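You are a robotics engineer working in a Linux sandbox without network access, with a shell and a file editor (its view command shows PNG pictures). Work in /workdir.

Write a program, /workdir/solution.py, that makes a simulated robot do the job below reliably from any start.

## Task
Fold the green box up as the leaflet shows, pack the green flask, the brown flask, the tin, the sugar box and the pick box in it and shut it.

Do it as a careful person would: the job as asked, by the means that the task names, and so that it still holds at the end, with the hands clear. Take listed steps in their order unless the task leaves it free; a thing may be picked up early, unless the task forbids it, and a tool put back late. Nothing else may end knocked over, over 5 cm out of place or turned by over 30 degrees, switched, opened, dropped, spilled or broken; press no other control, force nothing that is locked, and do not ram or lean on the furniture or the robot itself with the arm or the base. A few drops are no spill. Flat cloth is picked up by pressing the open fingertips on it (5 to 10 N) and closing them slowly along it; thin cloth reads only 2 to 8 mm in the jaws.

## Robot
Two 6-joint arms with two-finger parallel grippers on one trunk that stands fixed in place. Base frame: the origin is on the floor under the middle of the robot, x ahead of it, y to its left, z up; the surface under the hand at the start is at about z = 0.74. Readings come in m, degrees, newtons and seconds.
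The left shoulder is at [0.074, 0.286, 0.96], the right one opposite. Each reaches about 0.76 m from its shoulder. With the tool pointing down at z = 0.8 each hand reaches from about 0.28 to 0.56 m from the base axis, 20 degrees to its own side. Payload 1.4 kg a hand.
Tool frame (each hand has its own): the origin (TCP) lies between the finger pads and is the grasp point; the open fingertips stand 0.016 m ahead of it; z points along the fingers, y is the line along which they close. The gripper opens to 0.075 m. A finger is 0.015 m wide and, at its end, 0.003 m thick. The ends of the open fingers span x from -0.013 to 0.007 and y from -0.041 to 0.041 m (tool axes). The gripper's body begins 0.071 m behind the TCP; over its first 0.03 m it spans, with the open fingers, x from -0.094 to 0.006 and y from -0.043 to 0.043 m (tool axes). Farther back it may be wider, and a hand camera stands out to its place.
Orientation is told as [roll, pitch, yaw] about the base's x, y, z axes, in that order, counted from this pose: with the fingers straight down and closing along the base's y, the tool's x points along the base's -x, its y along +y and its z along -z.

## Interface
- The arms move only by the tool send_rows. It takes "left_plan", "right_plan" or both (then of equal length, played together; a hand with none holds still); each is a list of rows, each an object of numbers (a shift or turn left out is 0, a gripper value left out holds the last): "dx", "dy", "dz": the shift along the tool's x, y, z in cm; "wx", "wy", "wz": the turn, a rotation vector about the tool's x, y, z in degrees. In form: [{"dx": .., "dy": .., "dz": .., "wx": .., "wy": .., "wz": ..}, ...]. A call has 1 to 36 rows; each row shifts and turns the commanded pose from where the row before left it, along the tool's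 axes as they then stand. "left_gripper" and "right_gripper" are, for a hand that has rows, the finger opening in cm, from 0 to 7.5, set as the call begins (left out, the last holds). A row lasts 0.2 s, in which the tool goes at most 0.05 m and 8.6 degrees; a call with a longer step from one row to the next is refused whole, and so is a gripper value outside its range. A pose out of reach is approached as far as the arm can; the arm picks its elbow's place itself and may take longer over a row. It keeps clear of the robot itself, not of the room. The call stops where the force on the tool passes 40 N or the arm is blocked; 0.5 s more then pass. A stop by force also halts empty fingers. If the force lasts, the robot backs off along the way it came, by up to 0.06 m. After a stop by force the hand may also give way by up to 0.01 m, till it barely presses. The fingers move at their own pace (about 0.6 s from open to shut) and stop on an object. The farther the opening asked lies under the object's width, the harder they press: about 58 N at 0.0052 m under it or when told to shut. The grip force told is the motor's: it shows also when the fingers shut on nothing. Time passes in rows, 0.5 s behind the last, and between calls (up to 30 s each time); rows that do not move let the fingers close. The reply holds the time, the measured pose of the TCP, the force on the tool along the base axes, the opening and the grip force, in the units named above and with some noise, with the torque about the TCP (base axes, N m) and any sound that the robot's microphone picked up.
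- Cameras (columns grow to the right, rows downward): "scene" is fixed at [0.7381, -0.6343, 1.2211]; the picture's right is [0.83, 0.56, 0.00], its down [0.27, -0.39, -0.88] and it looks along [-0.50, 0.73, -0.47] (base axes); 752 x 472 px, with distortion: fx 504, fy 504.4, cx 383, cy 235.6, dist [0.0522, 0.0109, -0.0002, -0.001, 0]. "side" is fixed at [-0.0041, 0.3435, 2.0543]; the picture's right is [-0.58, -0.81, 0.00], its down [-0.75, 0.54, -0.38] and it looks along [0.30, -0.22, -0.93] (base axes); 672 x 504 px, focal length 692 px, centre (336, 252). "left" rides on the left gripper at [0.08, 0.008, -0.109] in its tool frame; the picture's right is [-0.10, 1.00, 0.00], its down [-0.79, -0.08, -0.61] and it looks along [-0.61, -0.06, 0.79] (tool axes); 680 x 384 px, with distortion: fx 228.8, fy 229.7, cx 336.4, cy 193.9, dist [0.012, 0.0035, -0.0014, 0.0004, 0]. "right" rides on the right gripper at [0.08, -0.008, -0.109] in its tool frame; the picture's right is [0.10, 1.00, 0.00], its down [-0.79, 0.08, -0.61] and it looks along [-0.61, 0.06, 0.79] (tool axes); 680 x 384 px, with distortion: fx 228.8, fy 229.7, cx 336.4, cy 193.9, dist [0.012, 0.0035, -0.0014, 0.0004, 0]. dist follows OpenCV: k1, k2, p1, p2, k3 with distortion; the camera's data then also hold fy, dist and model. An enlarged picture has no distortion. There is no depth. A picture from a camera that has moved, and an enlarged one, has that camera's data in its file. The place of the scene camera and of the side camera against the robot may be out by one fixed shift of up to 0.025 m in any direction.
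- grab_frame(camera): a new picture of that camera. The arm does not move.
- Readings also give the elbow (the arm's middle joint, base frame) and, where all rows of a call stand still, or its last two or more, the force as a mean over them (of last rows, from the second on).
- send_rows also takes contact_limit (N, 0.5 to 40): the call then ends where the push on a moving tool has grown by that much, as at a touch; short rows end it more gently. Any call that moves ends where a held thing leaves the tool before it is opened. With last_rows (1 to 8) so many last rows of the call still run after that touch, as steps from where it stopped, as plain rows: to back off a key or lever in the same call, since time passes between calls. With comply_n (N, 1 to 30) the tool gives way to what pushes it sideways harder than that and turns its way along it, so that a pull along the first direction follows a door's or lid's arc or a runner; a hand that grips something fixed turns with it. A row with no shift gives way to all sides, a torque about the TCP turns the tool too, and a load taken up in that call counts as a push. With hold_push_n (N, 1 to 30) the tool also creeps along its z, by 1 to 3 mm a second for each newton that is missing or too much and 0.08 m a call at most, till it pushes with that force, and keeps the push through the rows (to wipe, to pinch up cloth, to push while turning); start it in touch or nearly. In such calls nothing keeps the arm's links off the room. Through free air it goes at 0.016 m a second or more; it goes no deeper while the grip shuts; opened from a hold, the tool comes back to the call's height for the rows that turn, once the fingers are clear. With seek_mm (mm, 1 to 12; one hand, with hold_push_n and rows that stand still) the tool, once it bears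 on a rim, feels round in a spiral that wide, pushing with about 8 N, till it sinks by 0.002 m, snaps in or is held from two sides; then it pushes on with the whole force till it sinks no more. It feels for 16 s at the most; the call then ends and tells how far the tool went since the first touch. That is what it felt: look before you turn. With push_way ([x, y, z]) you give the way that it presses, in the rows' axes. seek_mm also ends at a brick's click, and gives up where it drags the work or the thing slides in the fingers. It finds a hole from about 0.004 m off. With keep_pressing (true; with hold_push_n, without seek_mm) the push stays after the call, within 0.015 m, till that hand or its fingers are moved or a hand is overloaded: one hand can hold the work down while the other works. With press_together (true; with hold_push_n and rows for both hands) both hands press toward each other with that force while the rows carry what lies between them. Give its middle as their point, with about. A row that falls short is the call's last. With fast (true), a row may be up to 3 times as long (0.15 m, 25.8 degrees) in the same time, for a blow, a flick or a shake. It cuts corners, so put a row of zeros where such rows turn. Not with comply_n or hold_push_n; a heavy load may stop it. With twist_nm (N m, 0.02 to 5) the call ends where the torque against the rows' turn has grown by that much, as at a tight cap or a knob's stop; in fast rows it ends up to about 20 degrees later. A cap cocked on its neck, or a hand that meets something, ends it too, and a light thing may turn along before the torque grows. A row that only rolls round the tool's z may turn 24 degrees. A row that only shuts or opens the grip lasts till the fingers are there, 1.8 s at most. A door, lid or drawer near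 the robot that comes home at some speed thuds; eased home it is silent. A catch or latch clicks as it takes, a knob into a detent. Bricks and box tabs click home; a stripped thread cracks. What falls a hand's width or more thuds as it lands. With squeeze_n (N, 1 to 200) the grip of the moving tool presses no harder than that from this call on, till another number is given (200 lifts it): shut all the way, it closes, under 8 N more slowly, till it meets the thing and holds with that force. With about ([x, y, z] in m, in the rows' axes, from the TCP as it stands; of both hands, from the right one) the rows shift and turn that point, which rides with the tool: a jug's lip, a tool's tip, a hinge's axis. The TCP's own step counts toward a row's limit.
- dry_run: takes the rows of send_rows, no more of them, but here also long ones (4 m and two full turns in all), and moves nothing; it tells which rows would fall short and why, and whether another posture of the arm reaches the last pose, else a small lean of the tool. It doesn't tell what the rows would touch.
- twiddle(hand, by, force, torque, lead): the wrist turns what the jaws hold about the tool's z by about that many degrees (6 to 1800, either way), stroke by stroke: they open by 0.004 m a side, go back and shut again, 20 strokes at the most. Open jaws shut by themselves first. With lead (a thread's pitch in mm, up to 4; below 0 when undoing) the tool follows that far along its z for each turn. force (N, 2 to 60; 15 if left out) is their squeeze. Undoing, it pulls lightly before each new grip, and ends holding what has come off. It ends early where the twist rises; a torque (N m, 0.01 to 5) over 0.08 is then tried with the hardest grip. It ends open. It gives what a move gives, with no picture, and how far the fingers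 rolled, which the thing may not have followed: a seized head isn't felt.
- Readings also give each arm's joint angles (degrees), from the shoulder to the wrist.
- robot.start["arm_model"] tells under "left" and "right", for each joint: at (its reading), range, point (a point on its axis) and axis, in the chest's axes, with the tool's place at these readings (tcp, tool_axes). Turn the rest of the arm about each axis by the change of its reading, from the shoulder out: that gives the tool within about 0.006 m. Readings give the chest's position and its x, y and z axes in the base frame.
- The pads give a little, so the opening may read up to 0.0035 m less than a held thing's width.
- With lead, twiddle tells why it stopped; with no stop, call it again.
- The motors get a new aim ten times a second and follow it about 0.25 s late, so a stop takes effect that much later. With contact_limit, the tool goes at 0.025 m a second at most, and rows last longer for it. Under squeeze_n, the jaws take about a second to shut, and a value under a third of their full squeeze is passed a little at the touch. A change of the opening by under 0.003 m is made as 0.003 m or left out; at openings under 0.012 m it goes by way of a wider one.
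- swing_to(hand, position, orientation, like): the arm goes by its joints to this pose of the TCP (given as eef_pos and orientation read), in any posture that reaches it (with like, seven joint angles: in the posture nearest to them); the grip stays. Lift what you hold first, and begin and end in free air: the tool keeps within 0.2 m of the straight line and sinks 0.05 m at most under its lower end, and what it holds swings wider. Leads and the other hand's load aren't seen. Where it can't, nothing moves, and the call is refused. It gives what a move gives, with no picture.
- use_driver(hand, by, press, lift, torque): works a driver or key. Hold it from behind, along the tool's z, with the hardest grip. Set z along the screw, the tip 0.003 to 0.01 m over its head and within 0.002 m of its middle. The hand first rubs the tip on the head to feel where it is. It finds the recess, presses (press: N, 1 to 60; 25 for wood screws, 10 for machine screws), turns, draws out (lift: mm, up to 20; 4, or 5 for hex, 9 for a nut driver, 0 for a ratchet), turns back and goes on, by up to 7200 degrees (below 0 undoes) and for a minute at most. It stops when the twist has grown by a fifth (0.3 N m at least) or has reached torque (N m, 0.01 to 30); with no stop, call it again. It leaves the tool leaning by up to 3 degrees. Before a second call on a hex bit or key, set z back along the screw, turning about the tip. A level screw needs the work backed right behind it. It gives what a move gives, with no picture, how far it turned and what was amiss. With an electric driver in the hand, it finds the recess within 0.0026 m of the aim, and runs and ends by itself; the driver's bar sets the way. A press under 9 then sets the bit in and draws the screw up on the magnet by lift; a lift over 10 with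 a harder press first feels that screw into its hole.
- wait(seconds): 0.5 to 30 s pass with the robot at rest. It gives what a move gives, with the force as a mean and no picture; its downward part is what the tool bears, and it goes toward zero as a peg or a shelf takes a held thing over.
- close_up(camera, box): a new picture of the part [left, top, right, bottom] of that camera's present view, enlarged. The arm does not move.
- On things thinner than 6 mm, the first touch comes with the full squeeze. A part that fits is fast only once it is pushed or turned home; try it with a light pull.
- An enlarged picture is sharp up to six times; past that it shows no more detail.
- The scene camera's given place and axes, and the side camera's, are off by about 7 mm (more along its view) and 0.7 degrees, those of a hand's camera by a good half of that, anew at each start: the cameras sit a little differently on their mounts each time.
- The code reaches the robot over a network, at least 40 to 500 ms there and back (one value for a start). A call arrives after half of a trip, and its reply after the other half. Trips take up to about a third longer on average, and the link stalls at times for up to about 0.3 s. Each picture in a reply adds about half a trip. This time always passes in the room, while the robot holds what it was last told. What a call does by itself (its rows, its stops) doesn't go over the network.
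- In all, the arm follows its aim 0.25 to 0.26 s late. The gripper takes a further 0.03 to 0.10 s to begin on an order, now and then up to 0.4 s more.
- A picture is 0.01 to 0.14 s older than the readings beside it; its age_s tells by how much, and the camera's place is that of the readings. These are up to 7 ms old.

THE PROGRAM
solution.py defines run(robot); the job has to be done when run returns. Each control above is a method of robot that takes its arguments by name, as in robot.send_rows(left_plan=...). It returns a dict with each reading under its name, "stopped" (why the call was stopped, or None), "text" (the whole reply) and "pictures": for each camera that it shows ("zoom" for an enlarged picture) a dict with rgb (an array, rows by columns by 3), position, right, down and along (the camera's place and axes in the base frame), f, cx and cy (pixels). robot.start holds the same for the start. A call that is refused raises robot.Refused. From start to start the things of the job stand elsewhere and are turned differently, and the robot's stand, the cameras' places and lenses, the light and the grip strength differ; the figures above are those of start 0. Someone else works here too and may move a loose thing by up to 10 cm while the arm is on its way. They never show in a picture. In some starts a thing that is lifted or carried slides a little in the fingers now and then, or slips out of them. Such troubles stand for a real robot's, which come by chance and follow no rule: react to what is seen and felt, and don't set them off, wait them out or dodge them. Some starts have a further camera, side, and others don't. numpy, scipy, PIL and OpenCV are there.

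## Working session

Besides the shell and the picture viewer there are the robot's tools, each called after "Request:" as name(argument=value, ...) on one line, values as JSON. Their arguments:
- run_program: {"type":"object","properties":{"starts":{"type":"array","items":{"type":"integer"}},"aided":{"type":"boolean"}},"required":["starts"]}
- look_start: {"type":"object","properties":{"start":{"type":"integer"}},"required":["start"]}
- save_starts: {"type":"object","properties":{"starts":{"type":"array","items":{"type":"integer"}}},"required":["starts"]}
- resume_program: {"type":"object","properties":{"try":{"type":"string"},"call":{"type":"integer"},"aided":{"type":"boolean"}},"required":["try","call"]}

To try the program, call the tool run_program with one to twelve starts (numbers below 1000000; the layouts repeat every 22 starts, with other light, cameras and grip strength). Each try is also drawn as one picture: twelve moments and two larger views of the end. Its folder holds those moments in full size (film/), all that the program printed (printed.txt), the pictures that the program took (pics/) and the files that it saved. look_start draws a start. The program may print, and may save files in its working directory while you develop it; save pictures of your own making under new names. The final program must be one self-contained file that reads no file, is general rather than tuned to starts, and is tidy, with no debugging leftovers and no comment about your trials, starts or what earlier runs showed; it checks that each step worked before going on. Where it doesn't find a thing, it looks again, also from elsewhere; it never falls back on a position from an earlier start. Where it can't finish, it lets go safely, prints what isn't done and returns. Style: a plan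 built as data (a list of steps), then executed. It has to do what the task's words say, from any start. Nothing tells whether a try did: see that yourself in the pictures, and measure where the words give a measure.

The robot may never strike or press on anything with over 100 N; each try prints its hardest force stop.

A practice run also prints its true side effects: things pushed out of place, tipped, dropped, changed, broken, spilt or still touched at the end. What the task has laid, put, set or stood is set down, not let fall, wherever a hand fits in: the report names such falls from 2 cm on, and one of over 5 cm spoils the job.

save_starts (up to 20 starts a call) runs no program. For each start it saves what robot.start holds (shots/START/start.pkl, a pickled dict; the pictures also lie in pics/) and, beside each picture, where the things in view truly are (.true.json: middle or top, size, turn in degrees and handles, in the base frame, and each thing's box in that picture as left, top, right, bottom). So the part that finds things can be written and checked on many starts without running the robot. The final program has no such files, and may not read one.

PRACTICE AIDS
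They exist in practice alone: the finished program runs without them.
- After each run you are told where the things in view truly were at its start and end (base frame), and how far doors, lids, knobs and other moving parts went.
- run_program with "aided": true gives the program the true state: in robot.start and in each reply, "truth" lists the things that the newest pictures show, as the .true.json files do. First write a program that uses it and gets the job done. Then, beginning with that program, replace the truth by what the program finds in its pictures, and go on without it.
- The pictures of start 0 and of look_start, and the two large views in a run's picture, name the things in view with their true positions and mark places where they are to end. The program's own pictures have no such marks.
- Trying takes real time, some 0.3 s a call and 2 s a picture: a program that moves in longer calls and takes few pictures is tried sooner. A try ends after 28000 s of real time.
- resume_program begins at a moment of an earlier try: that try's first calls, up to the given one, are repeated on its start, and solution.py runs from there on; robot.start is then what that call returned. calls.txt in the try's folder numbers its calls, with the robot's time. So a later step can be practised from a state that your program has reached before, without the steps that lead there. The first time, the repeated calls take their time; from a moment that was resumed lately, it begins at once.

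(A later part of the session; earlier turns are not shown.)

Request:
run_program(starts=[4,5,7,10], aided=true)

```text
start 4: the program ran to its end; ended at 1448 s after 619 calls; force stops 0; side effects: none; picture: runs/078_start4/film.png
truly, at the start (base frame, m): green box middle [0.366, 0.305, 0.741], turned 168.0 degrees; green flask middle [0.525, -0.222, 0.758], turned 115.0 degrees; green box inside top [0.365, 0.303, 0.743], turned 168.0 degrees; brown flask middle [0.594, -0.19, 0.758], turned 115.0 degrees; tin middle [0.42, -0.319, 0.757], turned 115.0 degrees; sugar box middle [0.383, -0.238, 0.758], turned 115.0 degrees; pick box middle [0.462, -0.25, 0.757], turned 115.0 degrees; green box lid flap middle [0.299, 0.002, 0.741], turned to 0.0 degrees (shut 90.0, open 0.0); green box lid middle [0.32, 0.099, 0.741], turned to 0.0 degrees (shut 90.0, open 0.0); green box right lid wing middle [0.2, 0.122, 0.741], turned to 0.0 degrees (shut 90.0, open 0.0); green box back wall middle [0.342, 0.199, 0.741], turned to -0.0 degrees (shut 90.0, open 0.0); green box left lid wing middle [0.439, 0.069, 0.741], turned to 0.0 degrees (shut 90.0, open 0.0); green box right back ear middle [0.213, 0.229, 0.741], turned to 0.0 degrees (shut 90.0, open 0.0); green box left back ear middle [0.472, 0.171, 0.741], turned to 0.0 degrees (shut 90.0, open 0.0); green box right side middle [0.236, 0.334, 0.741], turned to 0.0 degrees (shut 90.0, open 0.0); green box left side middle [0.496, 0.276, 0.741], turned to 0.0 degrees (shut 90.0, open 0.0)
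truly, at the end (base frame, m): green box middle [0.397, 0.273, 0.741], turned 179.0 degrees; green flask middle [0.461, 0.277, 0.753], turned 89.0 degrees; green box inside top [0.397, 0.271, 0.743], turned 179.0 degrees; brown flask middle [0.413, 0.281, 0.753], turned -90.0 degrees; tin middle [0.364, 0.241, 0.752], turned 89.0 degrees; sugar box middle [0.363, 0.31, 0.753], turned 89.0 degrees; pick box middle [0.322, 0.275, 0.752], turned 90.0 degrees; green box right front ear middle [0.32, 0.352, 0.768], turned to 89.6 degrees (shut 90.0, open 0.0); green box wall top middle [0.397, 0.351, 0.794], turned to 92.6 degrees (shut 90.0, open 0.0); green box front wall middle [0.398, 0.354, 0.768], turned to 89.5 degrees (shut 90.0, open 0.0); green box inner wall middle [0.397, 0.347, 0.768], turned to 86.6 degrees (shut 90.0, open 0.0); green box lid flap middle [0.397, 0.344, 0.766], turned to 88.3 degrees (shut 90.0, open 0.0); green box right lid wing middle [0.294, 0.272, 0.771], turned to 88.1 degrees (shut 90.0, open 0.0); green box right side middle [0.29, 0.274, 0.768], turned to 89.8 degrees (shut 90.0, open 0.0); green box lid middle [0.397, 0.268, 0.791], turned to 92.0 degrees (shut 90.0, open 0.0); green box left front ear middle [0.475, 0.35, 0.768], turned to 89.6 degrees (shut 90.0, open 0.0)
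truly, parts that move: green box lid flap turns from 90 (shut) to 0 (open) degrees: 0 at the start, 0 to 122.6 on the way, 88.3 at the end; green box lid turns from 90 (shut) to 0 (open) degrees: 0 at the start, -0.8 to 92 on the way, 92 at the end; green box right lid wing turns from 90 (shut) to 0 (open) degrees: 0 at the start, 0 to 143 on the way, 88.1 at the end; green box back wall turns from 90 (shut) to 0 (open) degrees: -0 at the start, -0.1 to 90.6 on the way, 90.5 at the end; green box left lid wing turns from 90 (shut) to 0 (open) degrees: 0 at the start, 0 to 141.2 on the way, 88.1 at the end; green box right back ear turns from 90 (shut) to 0 (open) degrees: 0 at the start, -20.9 to 168 on the way, 96.9 at the end; green box left back ear turns from 90 (shut) to 0 (open) degrees: 0 at the start, -15.8 to 158.4 on the way, 92.4 at the end; green box right side turns from 90 (shut) to 0 (open) degrees: 0 at the start, 0 to 144.9 on the way, 89.8 at the end
far=83 near=86 top=8 FFE=83 NFE=84 NBE=87 FBE=85 top=55 top=70 front=90 NBE=100 FBE=94 FW=84 NW=85 flap=72 back=27 back=43 lid=8 back=90 lid=92 calls 619 sim 1448 real 1609

start 5: the program ran to its end; ended at 1080 s after 424 calls; force stops 0; side effects: kit miniature1 was dropped, not set down; green flask was let fall 7 cm into its place; picture: runs/078_start5/film.png
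truly, at the start (base frame, m): green box middle [0.377, 0.145, 0.741], turned 174.0 degrees; green flask middle [0.343, -0.379, 0.758], turned -93.0 degrees; green box inside top [0.377, 0.143, 0.743], turned 174.0 degrees; brown flask middle [0.267, -0.375, 0.758], turned -93.0 degrees; tin middle [0.481, -0.341, 0.757], turned -93.0 degrees; sugar box middle [0.477, -0.431, 0.758], turned -93.0 degrees; pick box middle [0.412, -0.383, 0.757], turned -93.0 degrees; green box right lid wing middle [0.231, -0.055, 0.741], turned to 0.0 degrees (shut 90.0, open 0.0); green box right back ear middle [0.233, 0.053, 0.741], turned to 0.0 degrees (shut 90.0, open 0.0); green box lid middle [0.353, -0.065, 0.741], turned to 0.0 degrees (shut 90.0, open 0.0); green box back wall middle [0.365, 0.037, 0.741], turned to -0.0 degrees (shut 90.0, open 0.0); green box right side middle [0.245, 0.159, 0.741], turned to 0.0 degrees (shut 90.0, open 0.0); green box lid flap middle [0.342, -0.163, 0.741], turned to 0.0 degrees (shut 90.0, open 0.0); green box left lid wing middle [0.474, -0.082, 0.741], turned to 0.0 degrees (shut 90.0, open 0.0); kit goods board middle [0.374, -0.381, 0.744], turned -93.0 degrees; green box left back ear middle [0.497, 0.023, 0.741], turned to 0.0 degrees (shut 90.0, open 0.0)
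truly, at the end (base frame, m): green box middle [0.428, 0.262, 0.741], turned -101.0 degrees; green flask middle [0.411, -0.225, 0.75], turned -118.0 degrees; green box inside top [0.43, 0.262, 0.743], turned -101.0 degrees; brown flask middle [0.267, -0.375, 0.758], turned -93.0 degrees; tin middle [0.481, -0.341, 0.757], turned -93.0 degrees; sugar box middle [0.477, -0.431, 0.758], turned -93.0 degrees; pick box middle [0.43, -0.386, 0.757], turned -112.0 degrees; green box left front ear middle [0.366, 0.353, 0.768], turned to 89.6 degrees (shut 90.0, open 0.0); kit goods board middle [0.374, -0.381, 0.744], turned -93.0 degrees; green box wall top middle [0.351, 0.277, 0.794], turned to 91.9 degrees (shut 90.0, open 0.0); green box left side middle [0.449, 0.367, 0.768], turned to 89.4 degrees (shut 90.0, open 0.0); green box front wall middle [0.348, 0.278, 0.768], turned to 89.5 degrees (shut 90.0, open 0.0); green box inner wall middle [0.355, 0.277, 0.768], turned to 87.3 degrees (shut 90.0, open 0.0); green box left back ear middle [0.518, 0.323, 0.768], turned to 93.8 degrees (shut 90.0, open 0.0); green box right front ear middle [0.336, 0.202, 0.768], turned to 89.6 degrees (shut 90.0, open 0.0); green box left lid wing middle [0.601, 0.333, 0.852], turned to 86.1 degrees (shut 90.0, open 0.0)
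truly, parts that move: green box right lid wing turns from 90 (shut) to 0 (open) degrees: 0 at the start, 0 to 156.8 on the way, 93.4 at the end; green box right back ear turns from 90 (shut) to 0 (open) degrees: 0 at the start, -18.2 to 163.2 on the way, 95.6 at the end; green box lid turns from 90 (shut) to 0 (open) degrees: 0 at the start, -0.5 to 23.1 on the way, 9 at the end; green box back wall turns from 90 (shut) to 0 (open) degrees: -0 at the start, -0.1 to 65.8 on the way, 42 at the end; green box right side turns from 90 (shut) to 0 (open) degrees: 0 at the start, 0 to 143.6 on the way, 89.4 at the end; green box lid flap turns from 90 (shut) to 0 (open) degrees: 0 at the start, 0 to 121 on the way, 70.9 at the end; green box left lid wing turns from 90 (shut) to 0 (open) degrees: 0 at the start, 0 to 144.9 on the way, 86.1 at the end; green box left back ear turns from 90 (shut) to 0 (open) degrees: 0 at the start, -16.7 to 160.8 on the way, 93.8 at the end
Trying to pack the green flask: stopped in row 10 (right hand): the held thing left the tool; the commanded pose is now the measured one
Trying to pack the green flask: stopped in row 12 (right hand): the held thing left the tool; the commanded pose is now the measured one
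GAVE UP at 18
far=84 near=84 top=4 FFE=87 NFE=85 NBE=86 FBE=85 top=55 top=69 front=90 NBE=97 FBE=95 FW=86 NW=94 flap=71 back=27 back=43 lid=9 calls 424 sim 1080 real 1233

start 7: the program ran to its end; ended at 909 s after 316 calls; force stops 0; side effects: none; picture: runs/078_start7/film.png
truly, at the start (base frame, m): green box middle [0.499, 0.258, 0.741], turned -170.0 degrees; green flask middle [0.511, -0.27, 0.758], turned -115.0 degrees; green box inside top [0.499, 0.256, 0.743], turned -170.0 degrees; brown flask middle [0.442, -0.238, 0.758], turned -115.0 degrees; tin middle [0.653, -0.288, 0.757], turned -115.0 degrees; sugar box middle [0.614, -0.37, 0.758], turned -115.0 degrees; pick box middle [0.573, -0.3, 0.757], turned -115.0 degrees; green box right back ear middle [0.386, 0.129, 0.741], turned to 0.0 degrees (shut 90.0, open 0.0); green box right lid wing middle [0.414, 0.026, 0.741], turned to 0.0 degrees (shut 90.0, open 0.0); green box right side middle [0.367, 0.235, 0.741], turned to 0.0 degrees (shut 90.0, open 0.0); green box lid middle [0.535, 0.05, 0.741], turned to 0.0 degrees (shut 90.0, open 0.0); green box back wall middle [0.517, 0.151, 0.741], turned to -0.0 degrees (shut 90.0, open 0.0); green box right front ear middle [0.349, 0.341, 0.741], turned to -0.0 degrees (shut 90.0, open 0.0); green box lid flap middle [0.551, -0.047, 0.741], turned to 0.0 degrees (shut 90.0, open 0.0); green box front wall middle [0.48, 0.365, 0.741], turned to -0.0 degrees (shut 90.0, open 0.0); kit goods board middle [0.539, -0.284, 0.744], turned -115.0 degrees
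truly, at the end (base frame, m): green box middle [0.409, 0.355, 0.742], turned -178.0 degrees; green flask middle [0.511, -0.27, 0.758], turned -115.0 degrees; green box inside top [0.409, 0.353, 0.743], turned -178.0 degrees; brown flask middle [0.442, -0.238, 0.758], turned -115.0 degrees; tin middle [0.653, -0.288, 0.757], turned -115.0 degrees; sugar box middle [0.614, -0.37, 0.758], turned -115.0 degrees; pick box middle [0.573, -0.3, 0.757], turned -115.0 degrees; green box right front ear middle [0.329, 0.43, 0.768], turned to 89.6 degrees (shut 90.0, open 0.0); green box wall top middle [0.407, 0.433, 0.794], turned to 91.9 degrees (shut 90.0, open 0.0); green box front wall middle [0.407, 0.436, 0.768], turned to 89.5 degrees (shut 90.0, open 0.0); green box inner wall middle [0.407, 0.429, 0.768], turned to 87.3 degrees (shut 90.0, open 0.0); green box right side middle [0.303, 0.351, 0.768], turned to 89.6 degrees (shut 90.0, open 0.0); green box left front ear middle [0.484, 0.436, 0.768], turned to 89.6 degrees (shut 90.0, open 0.0); green box right back ear middle [0.334, 0.278, 0.768], turned to 97.3 degrees (shut 90.0, open 0.0); kit goods board middle [0.539, -0.284, 0.744], turned -115.0 degrees; green box left side middle [0.516, 0.358, 0.768], turned to 89.9 degrees (shut 90.0, open 0.0)
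truly, parts that move: green box right back ear turns from 90 (shut) to 0 (open) degrees: 0 at the start, -19.5 to 163.3 on the way, 97.3 at the end; green box right lid wing turns from 90 (shut) to 0 (open) degrees: 0 at the start, 0 to 0.1 on the way, 0.1 at the end; green box right side turns from 90 (shut) to 0 (open) degrees: 0 at the start, 0 to 144.3 on the way, 89.6 at the end; green box lid turns from 90 (shut) to 0 (open) degrees: 0 at the start, 0 to 0.9 on the way, 0 at the end; green box back wall turns from 90 (shut) to 0 (open) degrees: -0 at the start, -0.1 to 1.7 on the way, -0 at the end; green box right front ear turns from 90 (shut) to 0 (open) degrees: -0 at the start, -19.3 to 145.9 on the way, 89.6 at the end; green box lid flap turns from 90 (shut) to 0 (open) degrees: 0 at the start, 0 to 0.1 on the way, 0.1 at the end; green box front wall turns from 90 (shut) to 0 (open) degrees: -0 at the start, -0.1 to 91 on the way, 89.5 at the end
Trying to press the near back ear square: the fold does not stay
Trying to press the near back ear square: the fold does not stay
GAVE UP at 11
far=86 near=85 top=8 FFE=84 NFE=86 NBE=85 FBE=84 top=57 top=73 front=90 NBE=97 calls 316 sim 909 real 966

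start 10: the program ran to its end; ended at 1408 s after 601 calls; force stops 1, the hardest at 40 N; side effects: none; picture: runs/078_start10/film.png
truly, at the start (base frame, m): green box middle [0.34, 0.255, 0.741], turned 177.0 degrees; green flask middle [0.439, -0.24, 0.758], turned 103.0 degrees; green box inside top [0.34, 0.253, 0.743], turned 177.0 degrees; brown flask middle [0.513, -0.224, 0.758], turned 103.0 degrees; tin middle [0.316, -0.313, 0.757], turned 103.0 degrees; sugar box middle [0.296, -0.225, 0.758], turned 103.0 degrees; pick box middle [0.372, -0.255, 0.757], turned 103.0 degrees; green box lid middle [0.33, 0.044, 0.741], turned to 0.0 degrees (shut 90.0, open 0.0); green box right lid wing middle [0.207, 0.046, 0.741], turned to 0.0 degrees (shut 90.0, open 0.0); green box lid flap middle [0.325, -0.055, 0.741], turned to 0.0 degrees (shut 90.0, open 0.0); green box back wall middle [0.335, 0.146, 0.741], turned to -0.0 degrees (shut 90.0, open 0.0); green box right back ear middle [0.202, 0.153, 0.741], turned to 0.0 degrees (shut 90.0, open 0.0); green box left lid wing middle [0.452, 0.035, 0.741], turned to 0.0 degrees (shut 90.0, open 0.0); green box left back ear middle [0.468, 0.141, 0.741], turned to 0.0 degrees (shut 90.0, open 0.0); green box right side middle [0.207, 0.261, 0.741], turned to 0.0 degrees (shut 90.0, open 0.0); kit goods board middle [0.409, -0.246, 0.744], turned 103.0 degrees
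truly, at the end (base frame, m): green box middle [0.39, 0.291, 0.741], turned 179.0 degrees; green flask middle [0.459, 0.292, 0.753], turned 87.0 degrees; green box inside top [0.39, 0.289, 0.743], turned 179.0 degrees; brown flask middle [0.414, 0.292, 0.753], turned 83.0 degrees; tin middle [0.36, 0.325, 0.752], turned 41.0 degrees; sugar box middle [0.361, 0.262, 0.753], turned -93.0 degrees; pick box middle [0.317, 0.292, 0.752], turned 89.0 degrees; green box wall top middle [0.392, 0.369, 0.794], turned to 94.1 degrees (shut 90.0, open 0.0); green box right front ear middle [0.315, 0.371, 0.768], turned to 89.6 degrees (shut 90.0, open 0.0); green box front wall middle [0.392, 0.372, 0.768], turned to 89.5 degrees (shut 90.0, open 0.0); green box inner wall middle [0.392, 0.365, 0.768], turned to 85.1 degrees (shut 90.0, open 0.0); green box lid flap middle [0.392, 0.361, 0.769], turned to 86.5 degrees (shut 90.0, open 0.0); kit goods board middle [0.409, -0.246, 0.744], turned 103.0 degrees; green box right lid wing middle [0.288, 0.289, 0.772], turned to 90.0 degrees (shut 90.0, open 0.0); green box right side middle [0.283, 0.293, 0.768], turned to 89.7 degrees (shut 90.0, open 0.0); green box lid middle [0.39, 0.284, 0.793], turned to 93.3 degrees (shut 90.0, open 0.0)
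truly, parts that move: green box lid turns from 90 (shut) to 0 (open) degrees: 0 at the start, -0.7 to 94.3 on the way, 93.3 at the end; green box right lid wing turns from 90 (shut) to 0 (open) degrees: 0 at the start, 0 to 151.4 on the way, 90 at the end; green box lid flap turns from 90 (shut) to 0 (open) degrees: 0 at the start, -0.1 to 118 on the way, 86.5 at the end; green box back wall turns from 90 (shut) to 0 (open) degrees: -0 at the start, -0.6 to 90.6 on the way, 87.9 at the end; green box right back ear turns from 90 (shut) to 0 (open) degrees: 0 at the start, -18.7 to 166.2 on the way, 91.2 at the end; green box left lid wing turns from 90 (shut) to 0 (open) degrees: 0 at the start, 0 to 152.6 on the way, 91.1 at the end; green box left back ear turns from 90 (shut) to 0 (open) degrees: 0 at the start, -20.4 to 162.2 on the way, 94.8 at the end; green box right side turns from 90 (shut) to 0 (open) degrees: 0 at the start, 0 to 144 on the way, 89.7 at the end
Trying to crease the top of the front wall: stopped in row 4 (left hand): the force on the tool passed its limit at 40 N (the readings are from after the stop); the commanded pose is now the measured one
far=85 near=85 top=4 FFE=85 NFE=85 NBE=86 FBE=84 top=55 top=72 front=90 NBE=98 FBE=96 FW=91 NW=90 flap=69 back=27 back=42 lid=7 back=88 lid=93 calls 601 sim 1408 real 1550
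```

View /workdir/runs/078_start4/film.png

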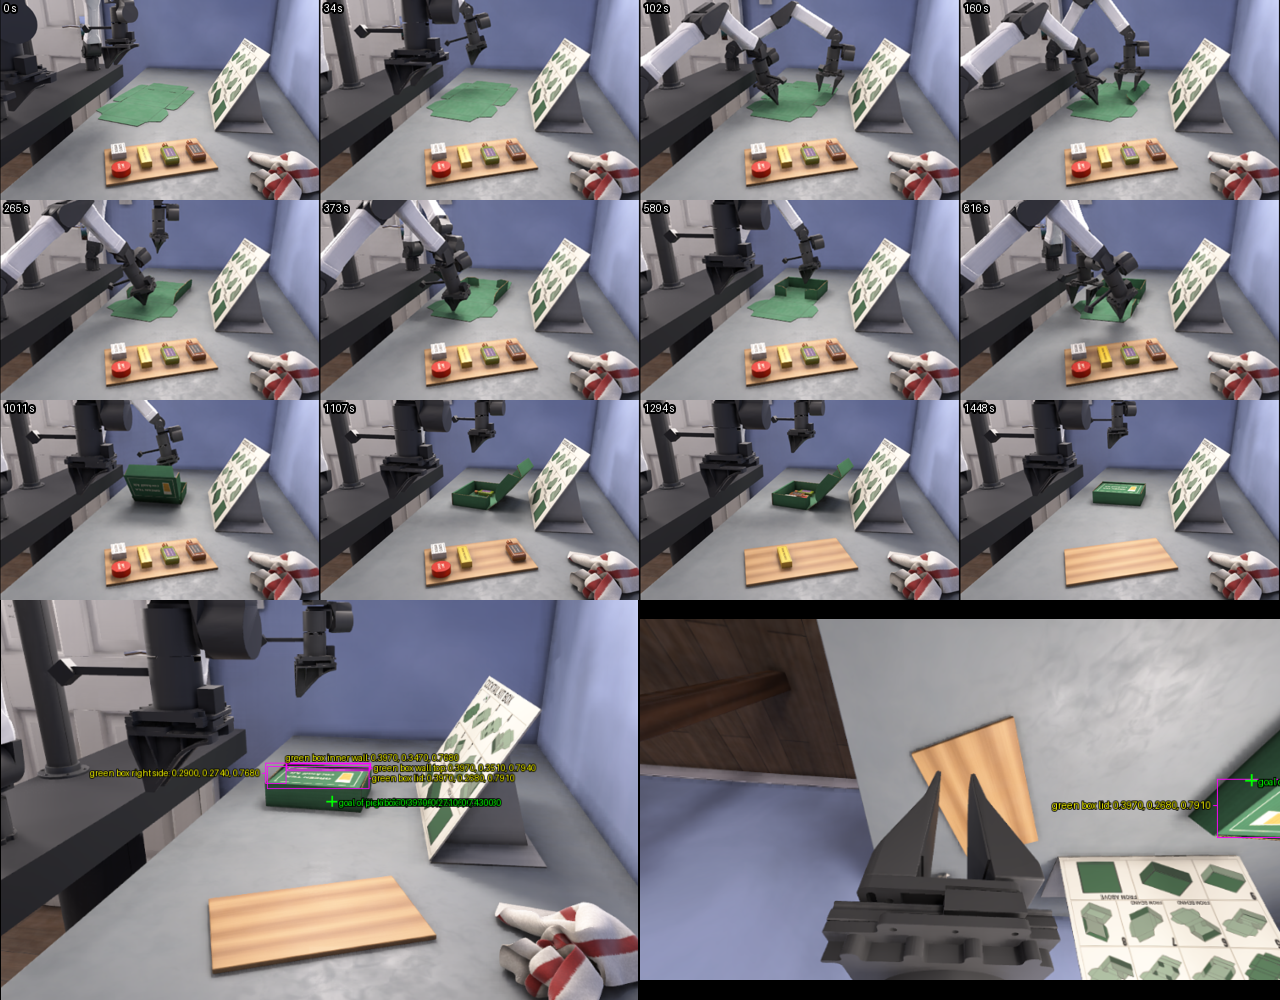

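```bash
cd /workdir && grep -n "STEP 18" runs/078_start5/trace.txt; sed -n '/STEP 18/,$p' runs/078_start5/trace.txt | cut -c1-170; echo; sed -n '/STEP 11/,$p' runs/078_start7/trace.txt | grep LOOK | cut -c1-170; grep -h "SPOT" runs/078_start4/trace.txt runs/078_start10/trace.txt | cut -c1-120
```

```text
420:383 run STEP 18 pack the green flask
383 run STEP 18 pack the green flask
384 approach L -4 77 70 e -4 -1 -1 F 0 -0 0 w35/0 box -2 -2 0   
385 approach LOOK n123 s0.95 c0.99 k1 B 431 299 -0 box 0 -2 0  
386 approach L 1 78 72 e 1 -0 1 F -0 -0 -0 w35/0 box 0 -2 0   
387 grip_front L -3 77 26 e -3 -1 0 F 0 0 0 w35/0 box 0 -2 0   
388 grip_front L -1 78 26 e -1 -1 0 F -0 -0 1 w9/27 box 0 -4 0   
389 carry_front L -82 -26 27 e -2 0 1 F 0 -0 -3 w9/26 box -4 -42 79   
390 release_front L 1 76 87 e 1 -2 1 F -0 0 -1 w35/0 box -3 0 -1 inner=87  
391 survey L -0 77 224 e -0 -2 2 F -0 0 -1 w35/0 box -3 0 -1   
392 survey L -72 -26 216 e -2 4 6 F 0 -0 1 w0/42 box -3 0 -1   
393 survey LOOK n320 s0.93 c0.93 k1 B 428 260 78 box -3 1 1  
394 spot SPOT scene green flask 0.32  CRUTCH [ 0.341 -0.384]
395 park L 180 172 202 e 0 4 3 F -0 -1 -2 w0/42 box -3 1 1   
396 take_up R -637 -39 57 e -1 4 3 F 1 -1 -2 w64/0 box -3 1 1   
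397 spot SPOT right green flask 0.61 err -9 6 z0 yaw -1 [ 0.334 -0.392]
398 take_up R -649 -37 42 e -3 1 4 F 1 -1 -3 w64/0 box -3 1 1   
399 settle R -648 -37 37 e -3 1 -1 F 1 -0 1 w64/0 box -3 1 1   
400 settle R -648 -38 38 e -2 -0 -1 F 0 0 0 w64/0 box -3 1 1   
401 take_up R -648 -38 17 e -2 -0 3 F 1 -0 -3 w64/0 box -3 1 1   
402 take_up R -648 -38 16 e -2 0 2 F 1 -0 -2 w40/14 box -3 1 1   
403 carry R -524 -80 78 e -297 -115 9 F - w13/0 box -3 1 1   stopped in row 10 (right hand): the held thing left the tool; the commanded pose is now the measured one
404 back_off L 180 172 201 e -0 -0 0 F 0 0 -0 w20/0 box -3 1 1   
405 anchor L 180 172 201 e -0 -0 0 F 0 0 -0 w20/0 box -3 1 1   
406 back_off R -523 -83 129 e 1 -2 2 F 0 -0 -1 w20/0 box -3 1 1   
407 park R -569 -15 208 e -0 2 -0 F 0 -0 0 w20/0 box -3 1 1   
408 anchor R -568 -17 208 e -0 0 -1 F -0 -0 0 w20/0 box -3 1 1   
409 survey L 182 170 224 e 2 -2 2 F 0 0 -2 w20/0 box -3 1 1   
410 survey L -2 30 212 e -2 0 2 F 0 -0 -1 w0/43 box -3 1 1   
411 survey LOOK n192 s0.95 c0.94 k1 B 426 258 78 box -1 -1 0  
412 spot SPOT scene green flask 0.33 err 35 -14 z0 yaw -1 CRUTCH [ 0.369 -0.344]
413 take_up R -588 -59 54 e 1 3 1 F -0 -0 -0 w64/0 box -1 -1 0   
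414 spot SPOT right green flask 0.54 err -8 6 z0 yaw -0 [ 0.363 -0.352]
415 take_up R -598 -58 39 e 1 -1 1 F -0 -0 -1 w64/0 box -1 -1 0   
416 take_up R -599 -57 13 e -1 1 -1 F 0 -0 -0 w64/0 box -1 -1 0   
417 take_up R -599 -58 12 e -1 -0 -1 F 0 0 0 w40/17 box -1 -1 0   
418 carry R -406 -73 77 e -182 -107 8 F - w14/0 box -1 -1 0   stopped in row 12 (right hand): the held thing left the tool; the commanded pose is now the measured one
419 back_off L 1 29 211 e -0 0 0 F 0 -0 -0 w20/0 box -1 -1 0   
420 park L 183 170 202 e 1 4 3 F -0 -1 -1 w20/0 box -1 -1 0   
421 anchor L 184 169 201 e 2 3 2 F -0 -0 -1 w20/0 box -1 -1 0   
422 back_off R -404 -75 129 e 1 -2 2 F 0 0 -1 w20/0 box -1 -1 0   
423 park R -566 -15 209 e -1 3 -0 F 0 -0 0 w20/0 box -1 -1 0   
424 anchor R -566 -17 208 e -0 1 -1 F -0 -0 1 w20/0 box -1 -1 0   

272 approach LOOK n118 s0.91 c0.99 k1 B 423 349 3 box -1 -4 -0  
279 survey LOOK n307 s0.96 c0.97 k1 B 419 348 1 box -1 -2 0  
283 approach LOOK n190 s0.80 c0.96 k1 B 418 348 1 box 1 -2 -0  
289 survey LOOK n176 s0.92 c0.96 k2 NBE:45~5.0/97 near:89~1.2/90 B 418 350 1 box 0 -3 -0  
297 survey LOOK n177 s0.93 c0.96 k2 NBE:44~5.1/97 B 418 347 1 box 1 -0 0  
301 approach LOOK n109 s0.93 c0.97 k1 B 417 346 1 box 1 0 0  
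310 survey LOOK n176 s0.91 c0.96 k2 NBE:45~4.7/97 near:89~1.2/90 B 418 349 1 box -0 -3 -0  
413 spot SPOT scene green flask 0.30  CRUTCH [ 0.541 -0.215]
416 spot SPOT right green flask 0.66 err -2 -3 z0 yaw 0 [ 0.537 -0.215]
429 spot SPOT left green flask 0.67 err 2 3 z0 yaw 1 [0.411 0.028]
431 spot SPOT left green flask 0.70 err 0 4 z0 yaw 0 [0.409 0.029]
448 spot SPOT left green flask 0.58 err 2 2 z0 yaw -1 [0.41  0.324]
449 spot SPOT scene brown flask 0.47 err -59 -30 z0 yaw -1 CRUTCH [ 0.609 -0.181]
451 spot SPOT right brown flask 0.63 err -4 -3 z0 yaw -2 [ 0.604 -0.179]
463 spot SPOT left brown flask 0.79 err -4 -4 z0 yaw 0 [0.366 0.045]
479 spot SPOT left brown flask 0.46 err -3 -2 z0 yaw 1 [0.4   0.278]
480 spot SPOT scene tin 0.73 err 51 -1 z-0 yaw 116 CRUTCH [ 0.438 -0.314]
482 spot SPOT right tin 0.92 err 0 4 z-0 yaw 121 [ 0.438 -0.318]
493 spot SPOT left tin 0.90 err 0 -2 z-0 yaw 144 [0.355 0.044]
510 spot SPOT left tin 0.58 err -2 -2 z-0 yaw 164 [0.429 0.224]
511 spot SPOT scene sugar box 0.86 err -57 -44 z0 yaw 1 CRUTCH [ 0.399 -0.234]
513 spot SPOT right sugar box 0.87 err -0 -2 z-0 yaw 2 [ 0.398 -0.234]
524 spot SPOT left sugar box 0.78 err -5 -4 z0 yaw 180 [0.361 0.046]
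540 spot SPOT left sugar box 1.00 err 1 2 z0 yaw 0 [0.361 0.234]
541 spot SPOT scene pick box 0.95 err -51 -39 z0 yaw 0 CRUTCH [ 0.479 -0.244]
543 spot SPOT right pick box 0.88 err -2 -4 z0 yaw 1 [ 0.475 -0.244]
554 spot SPOT left pick box 0.50 err -4 -5 z0 yaw 180 [0.362 0.048]
570 spot SPOT left pick box 0.63 err 2 2 z0 yaw 1 [0.388 0.187]
584 spot SPOT left green flask 0.57 err -1 -2 z0 yaw -0 [0.464 0.283]
587 spot SPOT left brown flask 0.59 err 1 0 z0 yaw 0 [0.417 0.285]
590 spot SPOT left tin 0.95 err 3 0 z-0 yaw 86 [0.368 0.242]
593 spot SPOT left sugar box 1.00 err -1 -3 z0 yaw 1 [0.363 0.312]
596 spot SPOT left pick box 0.66 err 2 -1 z0 yaw 2 [0.325 0.274]
404 spot SPOT scene green flask 0.25  CRUTCH [ 0.437 -0.248]
407 spot SPOT right green flask 0.66 err -1 4 z0 yaw -1 [ 0.44  -0.246]
420 spot SPOT left green flask 0.69 err 2 4 z0 yaw -1 [0.356 0.042]
434 spot SPOT left green flask 0.58 err 2 2 z0 yaw -2 [0.398 0.326]
435 spot SPOT scene brown flask 0.51 err -39 1 z0 yaw -1 CRUTCH [ 0.511 -0.232]
437 spot SPOT right brown flask 0.78 err -2 4 z0 yaw -0 [ 0.515 -0.229]
448 spot SPOT left brown flask 0.69 err 2 3 z0 yaw -1 [0.355 0.046]
463 spot SPOT left brown flask 0.48 err -0 2 z0 yaw 1 [0.386 0.279]
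464 spot SPOT scene tin 0.75 err 6 -15 z-0 yaw 102 [ 0.308 -0.307]
466 spot SPOT right tin 0.91 err -8 -4 z-0 yaw 107 [ 0.322 -0.317]
478 spot SPOT left tin 0.86 err -3 1 z-0 yaw 94 [0.356 0.04 ]
493 spot SPOT left tin 0.40 err 1 -5 z-0 yaw 117 [0.345 0.24 ]
494 spot SPOT scene sugar box 0.82 err -74 -8 z8 yaw -1 CRUTCH [ 0.294 -0.233]
496 spot SPOT right sugar box 0.90 err -12 3 z0 yaw -1 [ 0.294 -0.221]
508 spot SPOT left sugar box 0.89 err -8 -2 z0 yaw -0 [0.357 0.042]
523 spot SPOT left sugar box 1.00 err 3 2 z0 yaw -179 [0.409 0.226]
524 spot SPOT scene pick box 0.98 err -50 -4 z0 yaw -0 CRUTCH [ 0.37  -0.263]
526 spot SPOT right pick box 0.89 err -0 4 z0 yaw -0 [ 0.374 -0.262]
538 spot SPOT left pick box 0.46 err -3 -4 z0 yaw 177 [0.356 0.043]
552 spot SPOT left pick box 0.32  CRUTCH [0.372 0.188]
565 spot SPOT left green flask 0.61 err -3 -1 z0 yaw -1 [0.452 0.283]
568 spot SPOT left brown flask 0.47 err -3 -1 z0 yaw -2 [0.408 0.281]
571 spot SPOT left tin 0.90 err 2 -2 z-0 yaw 38 [0.351 0.311]
574 spot SPOT left sugar box 1.00 err 1 -3 z0 yaw -179 [0.354 0.246]
577 spot SPOT left pick box 0.37 err 0 -2 z0 yaw -0 [0.31  0.274]
```

```bash
cd /workdir && ls runs/078_start5 runs/065*; ls runs/078_start5/pics | tail -8; tail -25 runs/078_start5/calls.txt | cut -c1-200; cat dev/lib2.py
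```

```text
runs/065_start0:
calls.txt
ck_19.pkl
ck_20.pkl
film
film.png
pics
printed.txt
shots.pkl
solution.py
trace.txt

runs/078_start5:
calls.txt
ck_1.pkl
ck_10.pkl
ck_11.pkl
ck_12.pkl
ck_13.pkl
ck_14.pkl
ck_15.pkl
ck_16.pkl
ck_17.pkl
ck_18.pkl
ck_2.pkl
ck_3.pkl
ck_4.pkl
ck_5.pkl
ck_6.pkl
ck_7.pkl
ck_8.pkl
ck_9.pkl
film
film.png
pics
printed.txt
shots.pkl
solution.py
trace.txt
448_right.json
448_right.png
462_left.json
462_left.png
463_scene.json
463_scene.png
465_right.json
465_right.png
400 1021.1 s send_rows
401 1022.5 s send_rows
402 1026.3 s send_rows
403 1029.8 s send_rows
404 1031.2 s send_rows
405 1032.0 s swing_to
406 1034.2 s send_rows
407 1038.0 s send_rows
408 1038.8 s swing_to
409 1040.2 s send_rows
410 1043.3 s send_rows
411 1043.4 s grab_frame
412 1043.5 s grab_frame
413 1056.5 s send_rows
414 1056.5 s grab_frame
415 1058.4 s send_rows
416 1059.8 s send_rows
417 1063.4 s send_rows
418 1067.3 s send_rows
419 1068.7 s send_rows
420 1072.3 s send_rows
421 1073.1 s swing_to
422 1075.3 s send_rows
423 1078.9 s send_rows
424 1079.7 s swing_to
import os, sys, glob, pickle, time, json
for f in sorted(glob.glob('/workdir/src/[a-d]_*.py')): exec(compile(open(f).read(), f, 'exec'))
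np.set_printoptions(precision=4, suppress=True, linewidth=170)
def sheet(ims, cols, name='v', k=1):
    ims=[cv2.resize(i,None,fx=k,fy=k,interpolation=cv2.INTER_AREA) for i in ims]
    h=max(i.shape[0] for i in ims); w=max(i.shape[1] for i in ims); rows=-(-len(ims)//cols)
    M=np.zeros((rows*h,cols*w,3),np.uint8)
    for j,i in enumerate(ims): M[j//cols*h:j//cols*h+i.shape[0], j%cols*w:j%cols*w+i.shape[1]]=i
    cv2.imwrite('/workdir/pics/%s.png'%name,M[:,:,::-1])
def last(k=1): return sorted(glob.glob('/workdir/runs/*'))[-k]
def load(d=None):
    d=d or last(); d=d if os.path.isdir(d) else glob.glob('/workdir/runs/'+d+'*')[0]
    return pickle.load(open(d+'/log.pkl','rb'))
def true_name(n): return n[10:].replace("left", "far").replace("right", "near").replace("lid wing", "wing").replace("lid flap", "flap").replace(" side", "").replace("wall top", "top").replace(" wall", "")
def truth(l):
    T=l.get("truth",[]); b=[t for t in T if t["name"]=="green box"]
    return (planar(*b[0]["centre"][:2],.7414,b[0]["yaw"]+180) if b else None), {true_name(t["name"]):t["now"] for t in T if "now" in t}
def draw(s, C, B, angles, reach=3):
    im=(s.picture['rgb']*(.6+.4*s.open[...,None])).astype(np.uint8)
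    i,P,slope,off,clear=s.edges(C,frames(B,angles),reach)
    for (x,y),o,c in zip(project(s.picture,C,P),off,clear): cv2.circle(im,(int(round(x)),int(round(y))),1,(255,255,0) if c>.3 and abs(o)<1.3 else (255,0,255),-1)
    return im
def shots(d):
    d=glob.glob('/workdir/runs/'+d+'*')[0]; S=pickle.load(open(d+'/shots.pkl','rb'))
    files=sorted(glob.glob(d+'/pics/*.png'),key=lambda f:int(os.path.basename(f).split('_')[0]))[-len(S):]
    for s,f in zip(S,files): s['file']=f; assert s['camera'] in f,(f,s['camera'])
    return {s['n']:s for s in S}
def sight_of(s): return Sight({**s['picture'],'rgb':cv2.imread(s['file'])[:,:,::-1].copy()},s['C'],[apply(T,p) for T,w in s['hands'] for p in hand_hulls(w)]+([apply(s['B']@X,GOODS[n].hull) for n,X in s.get('packed',{}).items()]+([apply(s['hands'][HANDS.index(s['carried'][0])][0]@s['carried'][2],GOODS[s['carried'][1]].hull)] if s.get('carried') else []) if 'changed' in s else []))
```

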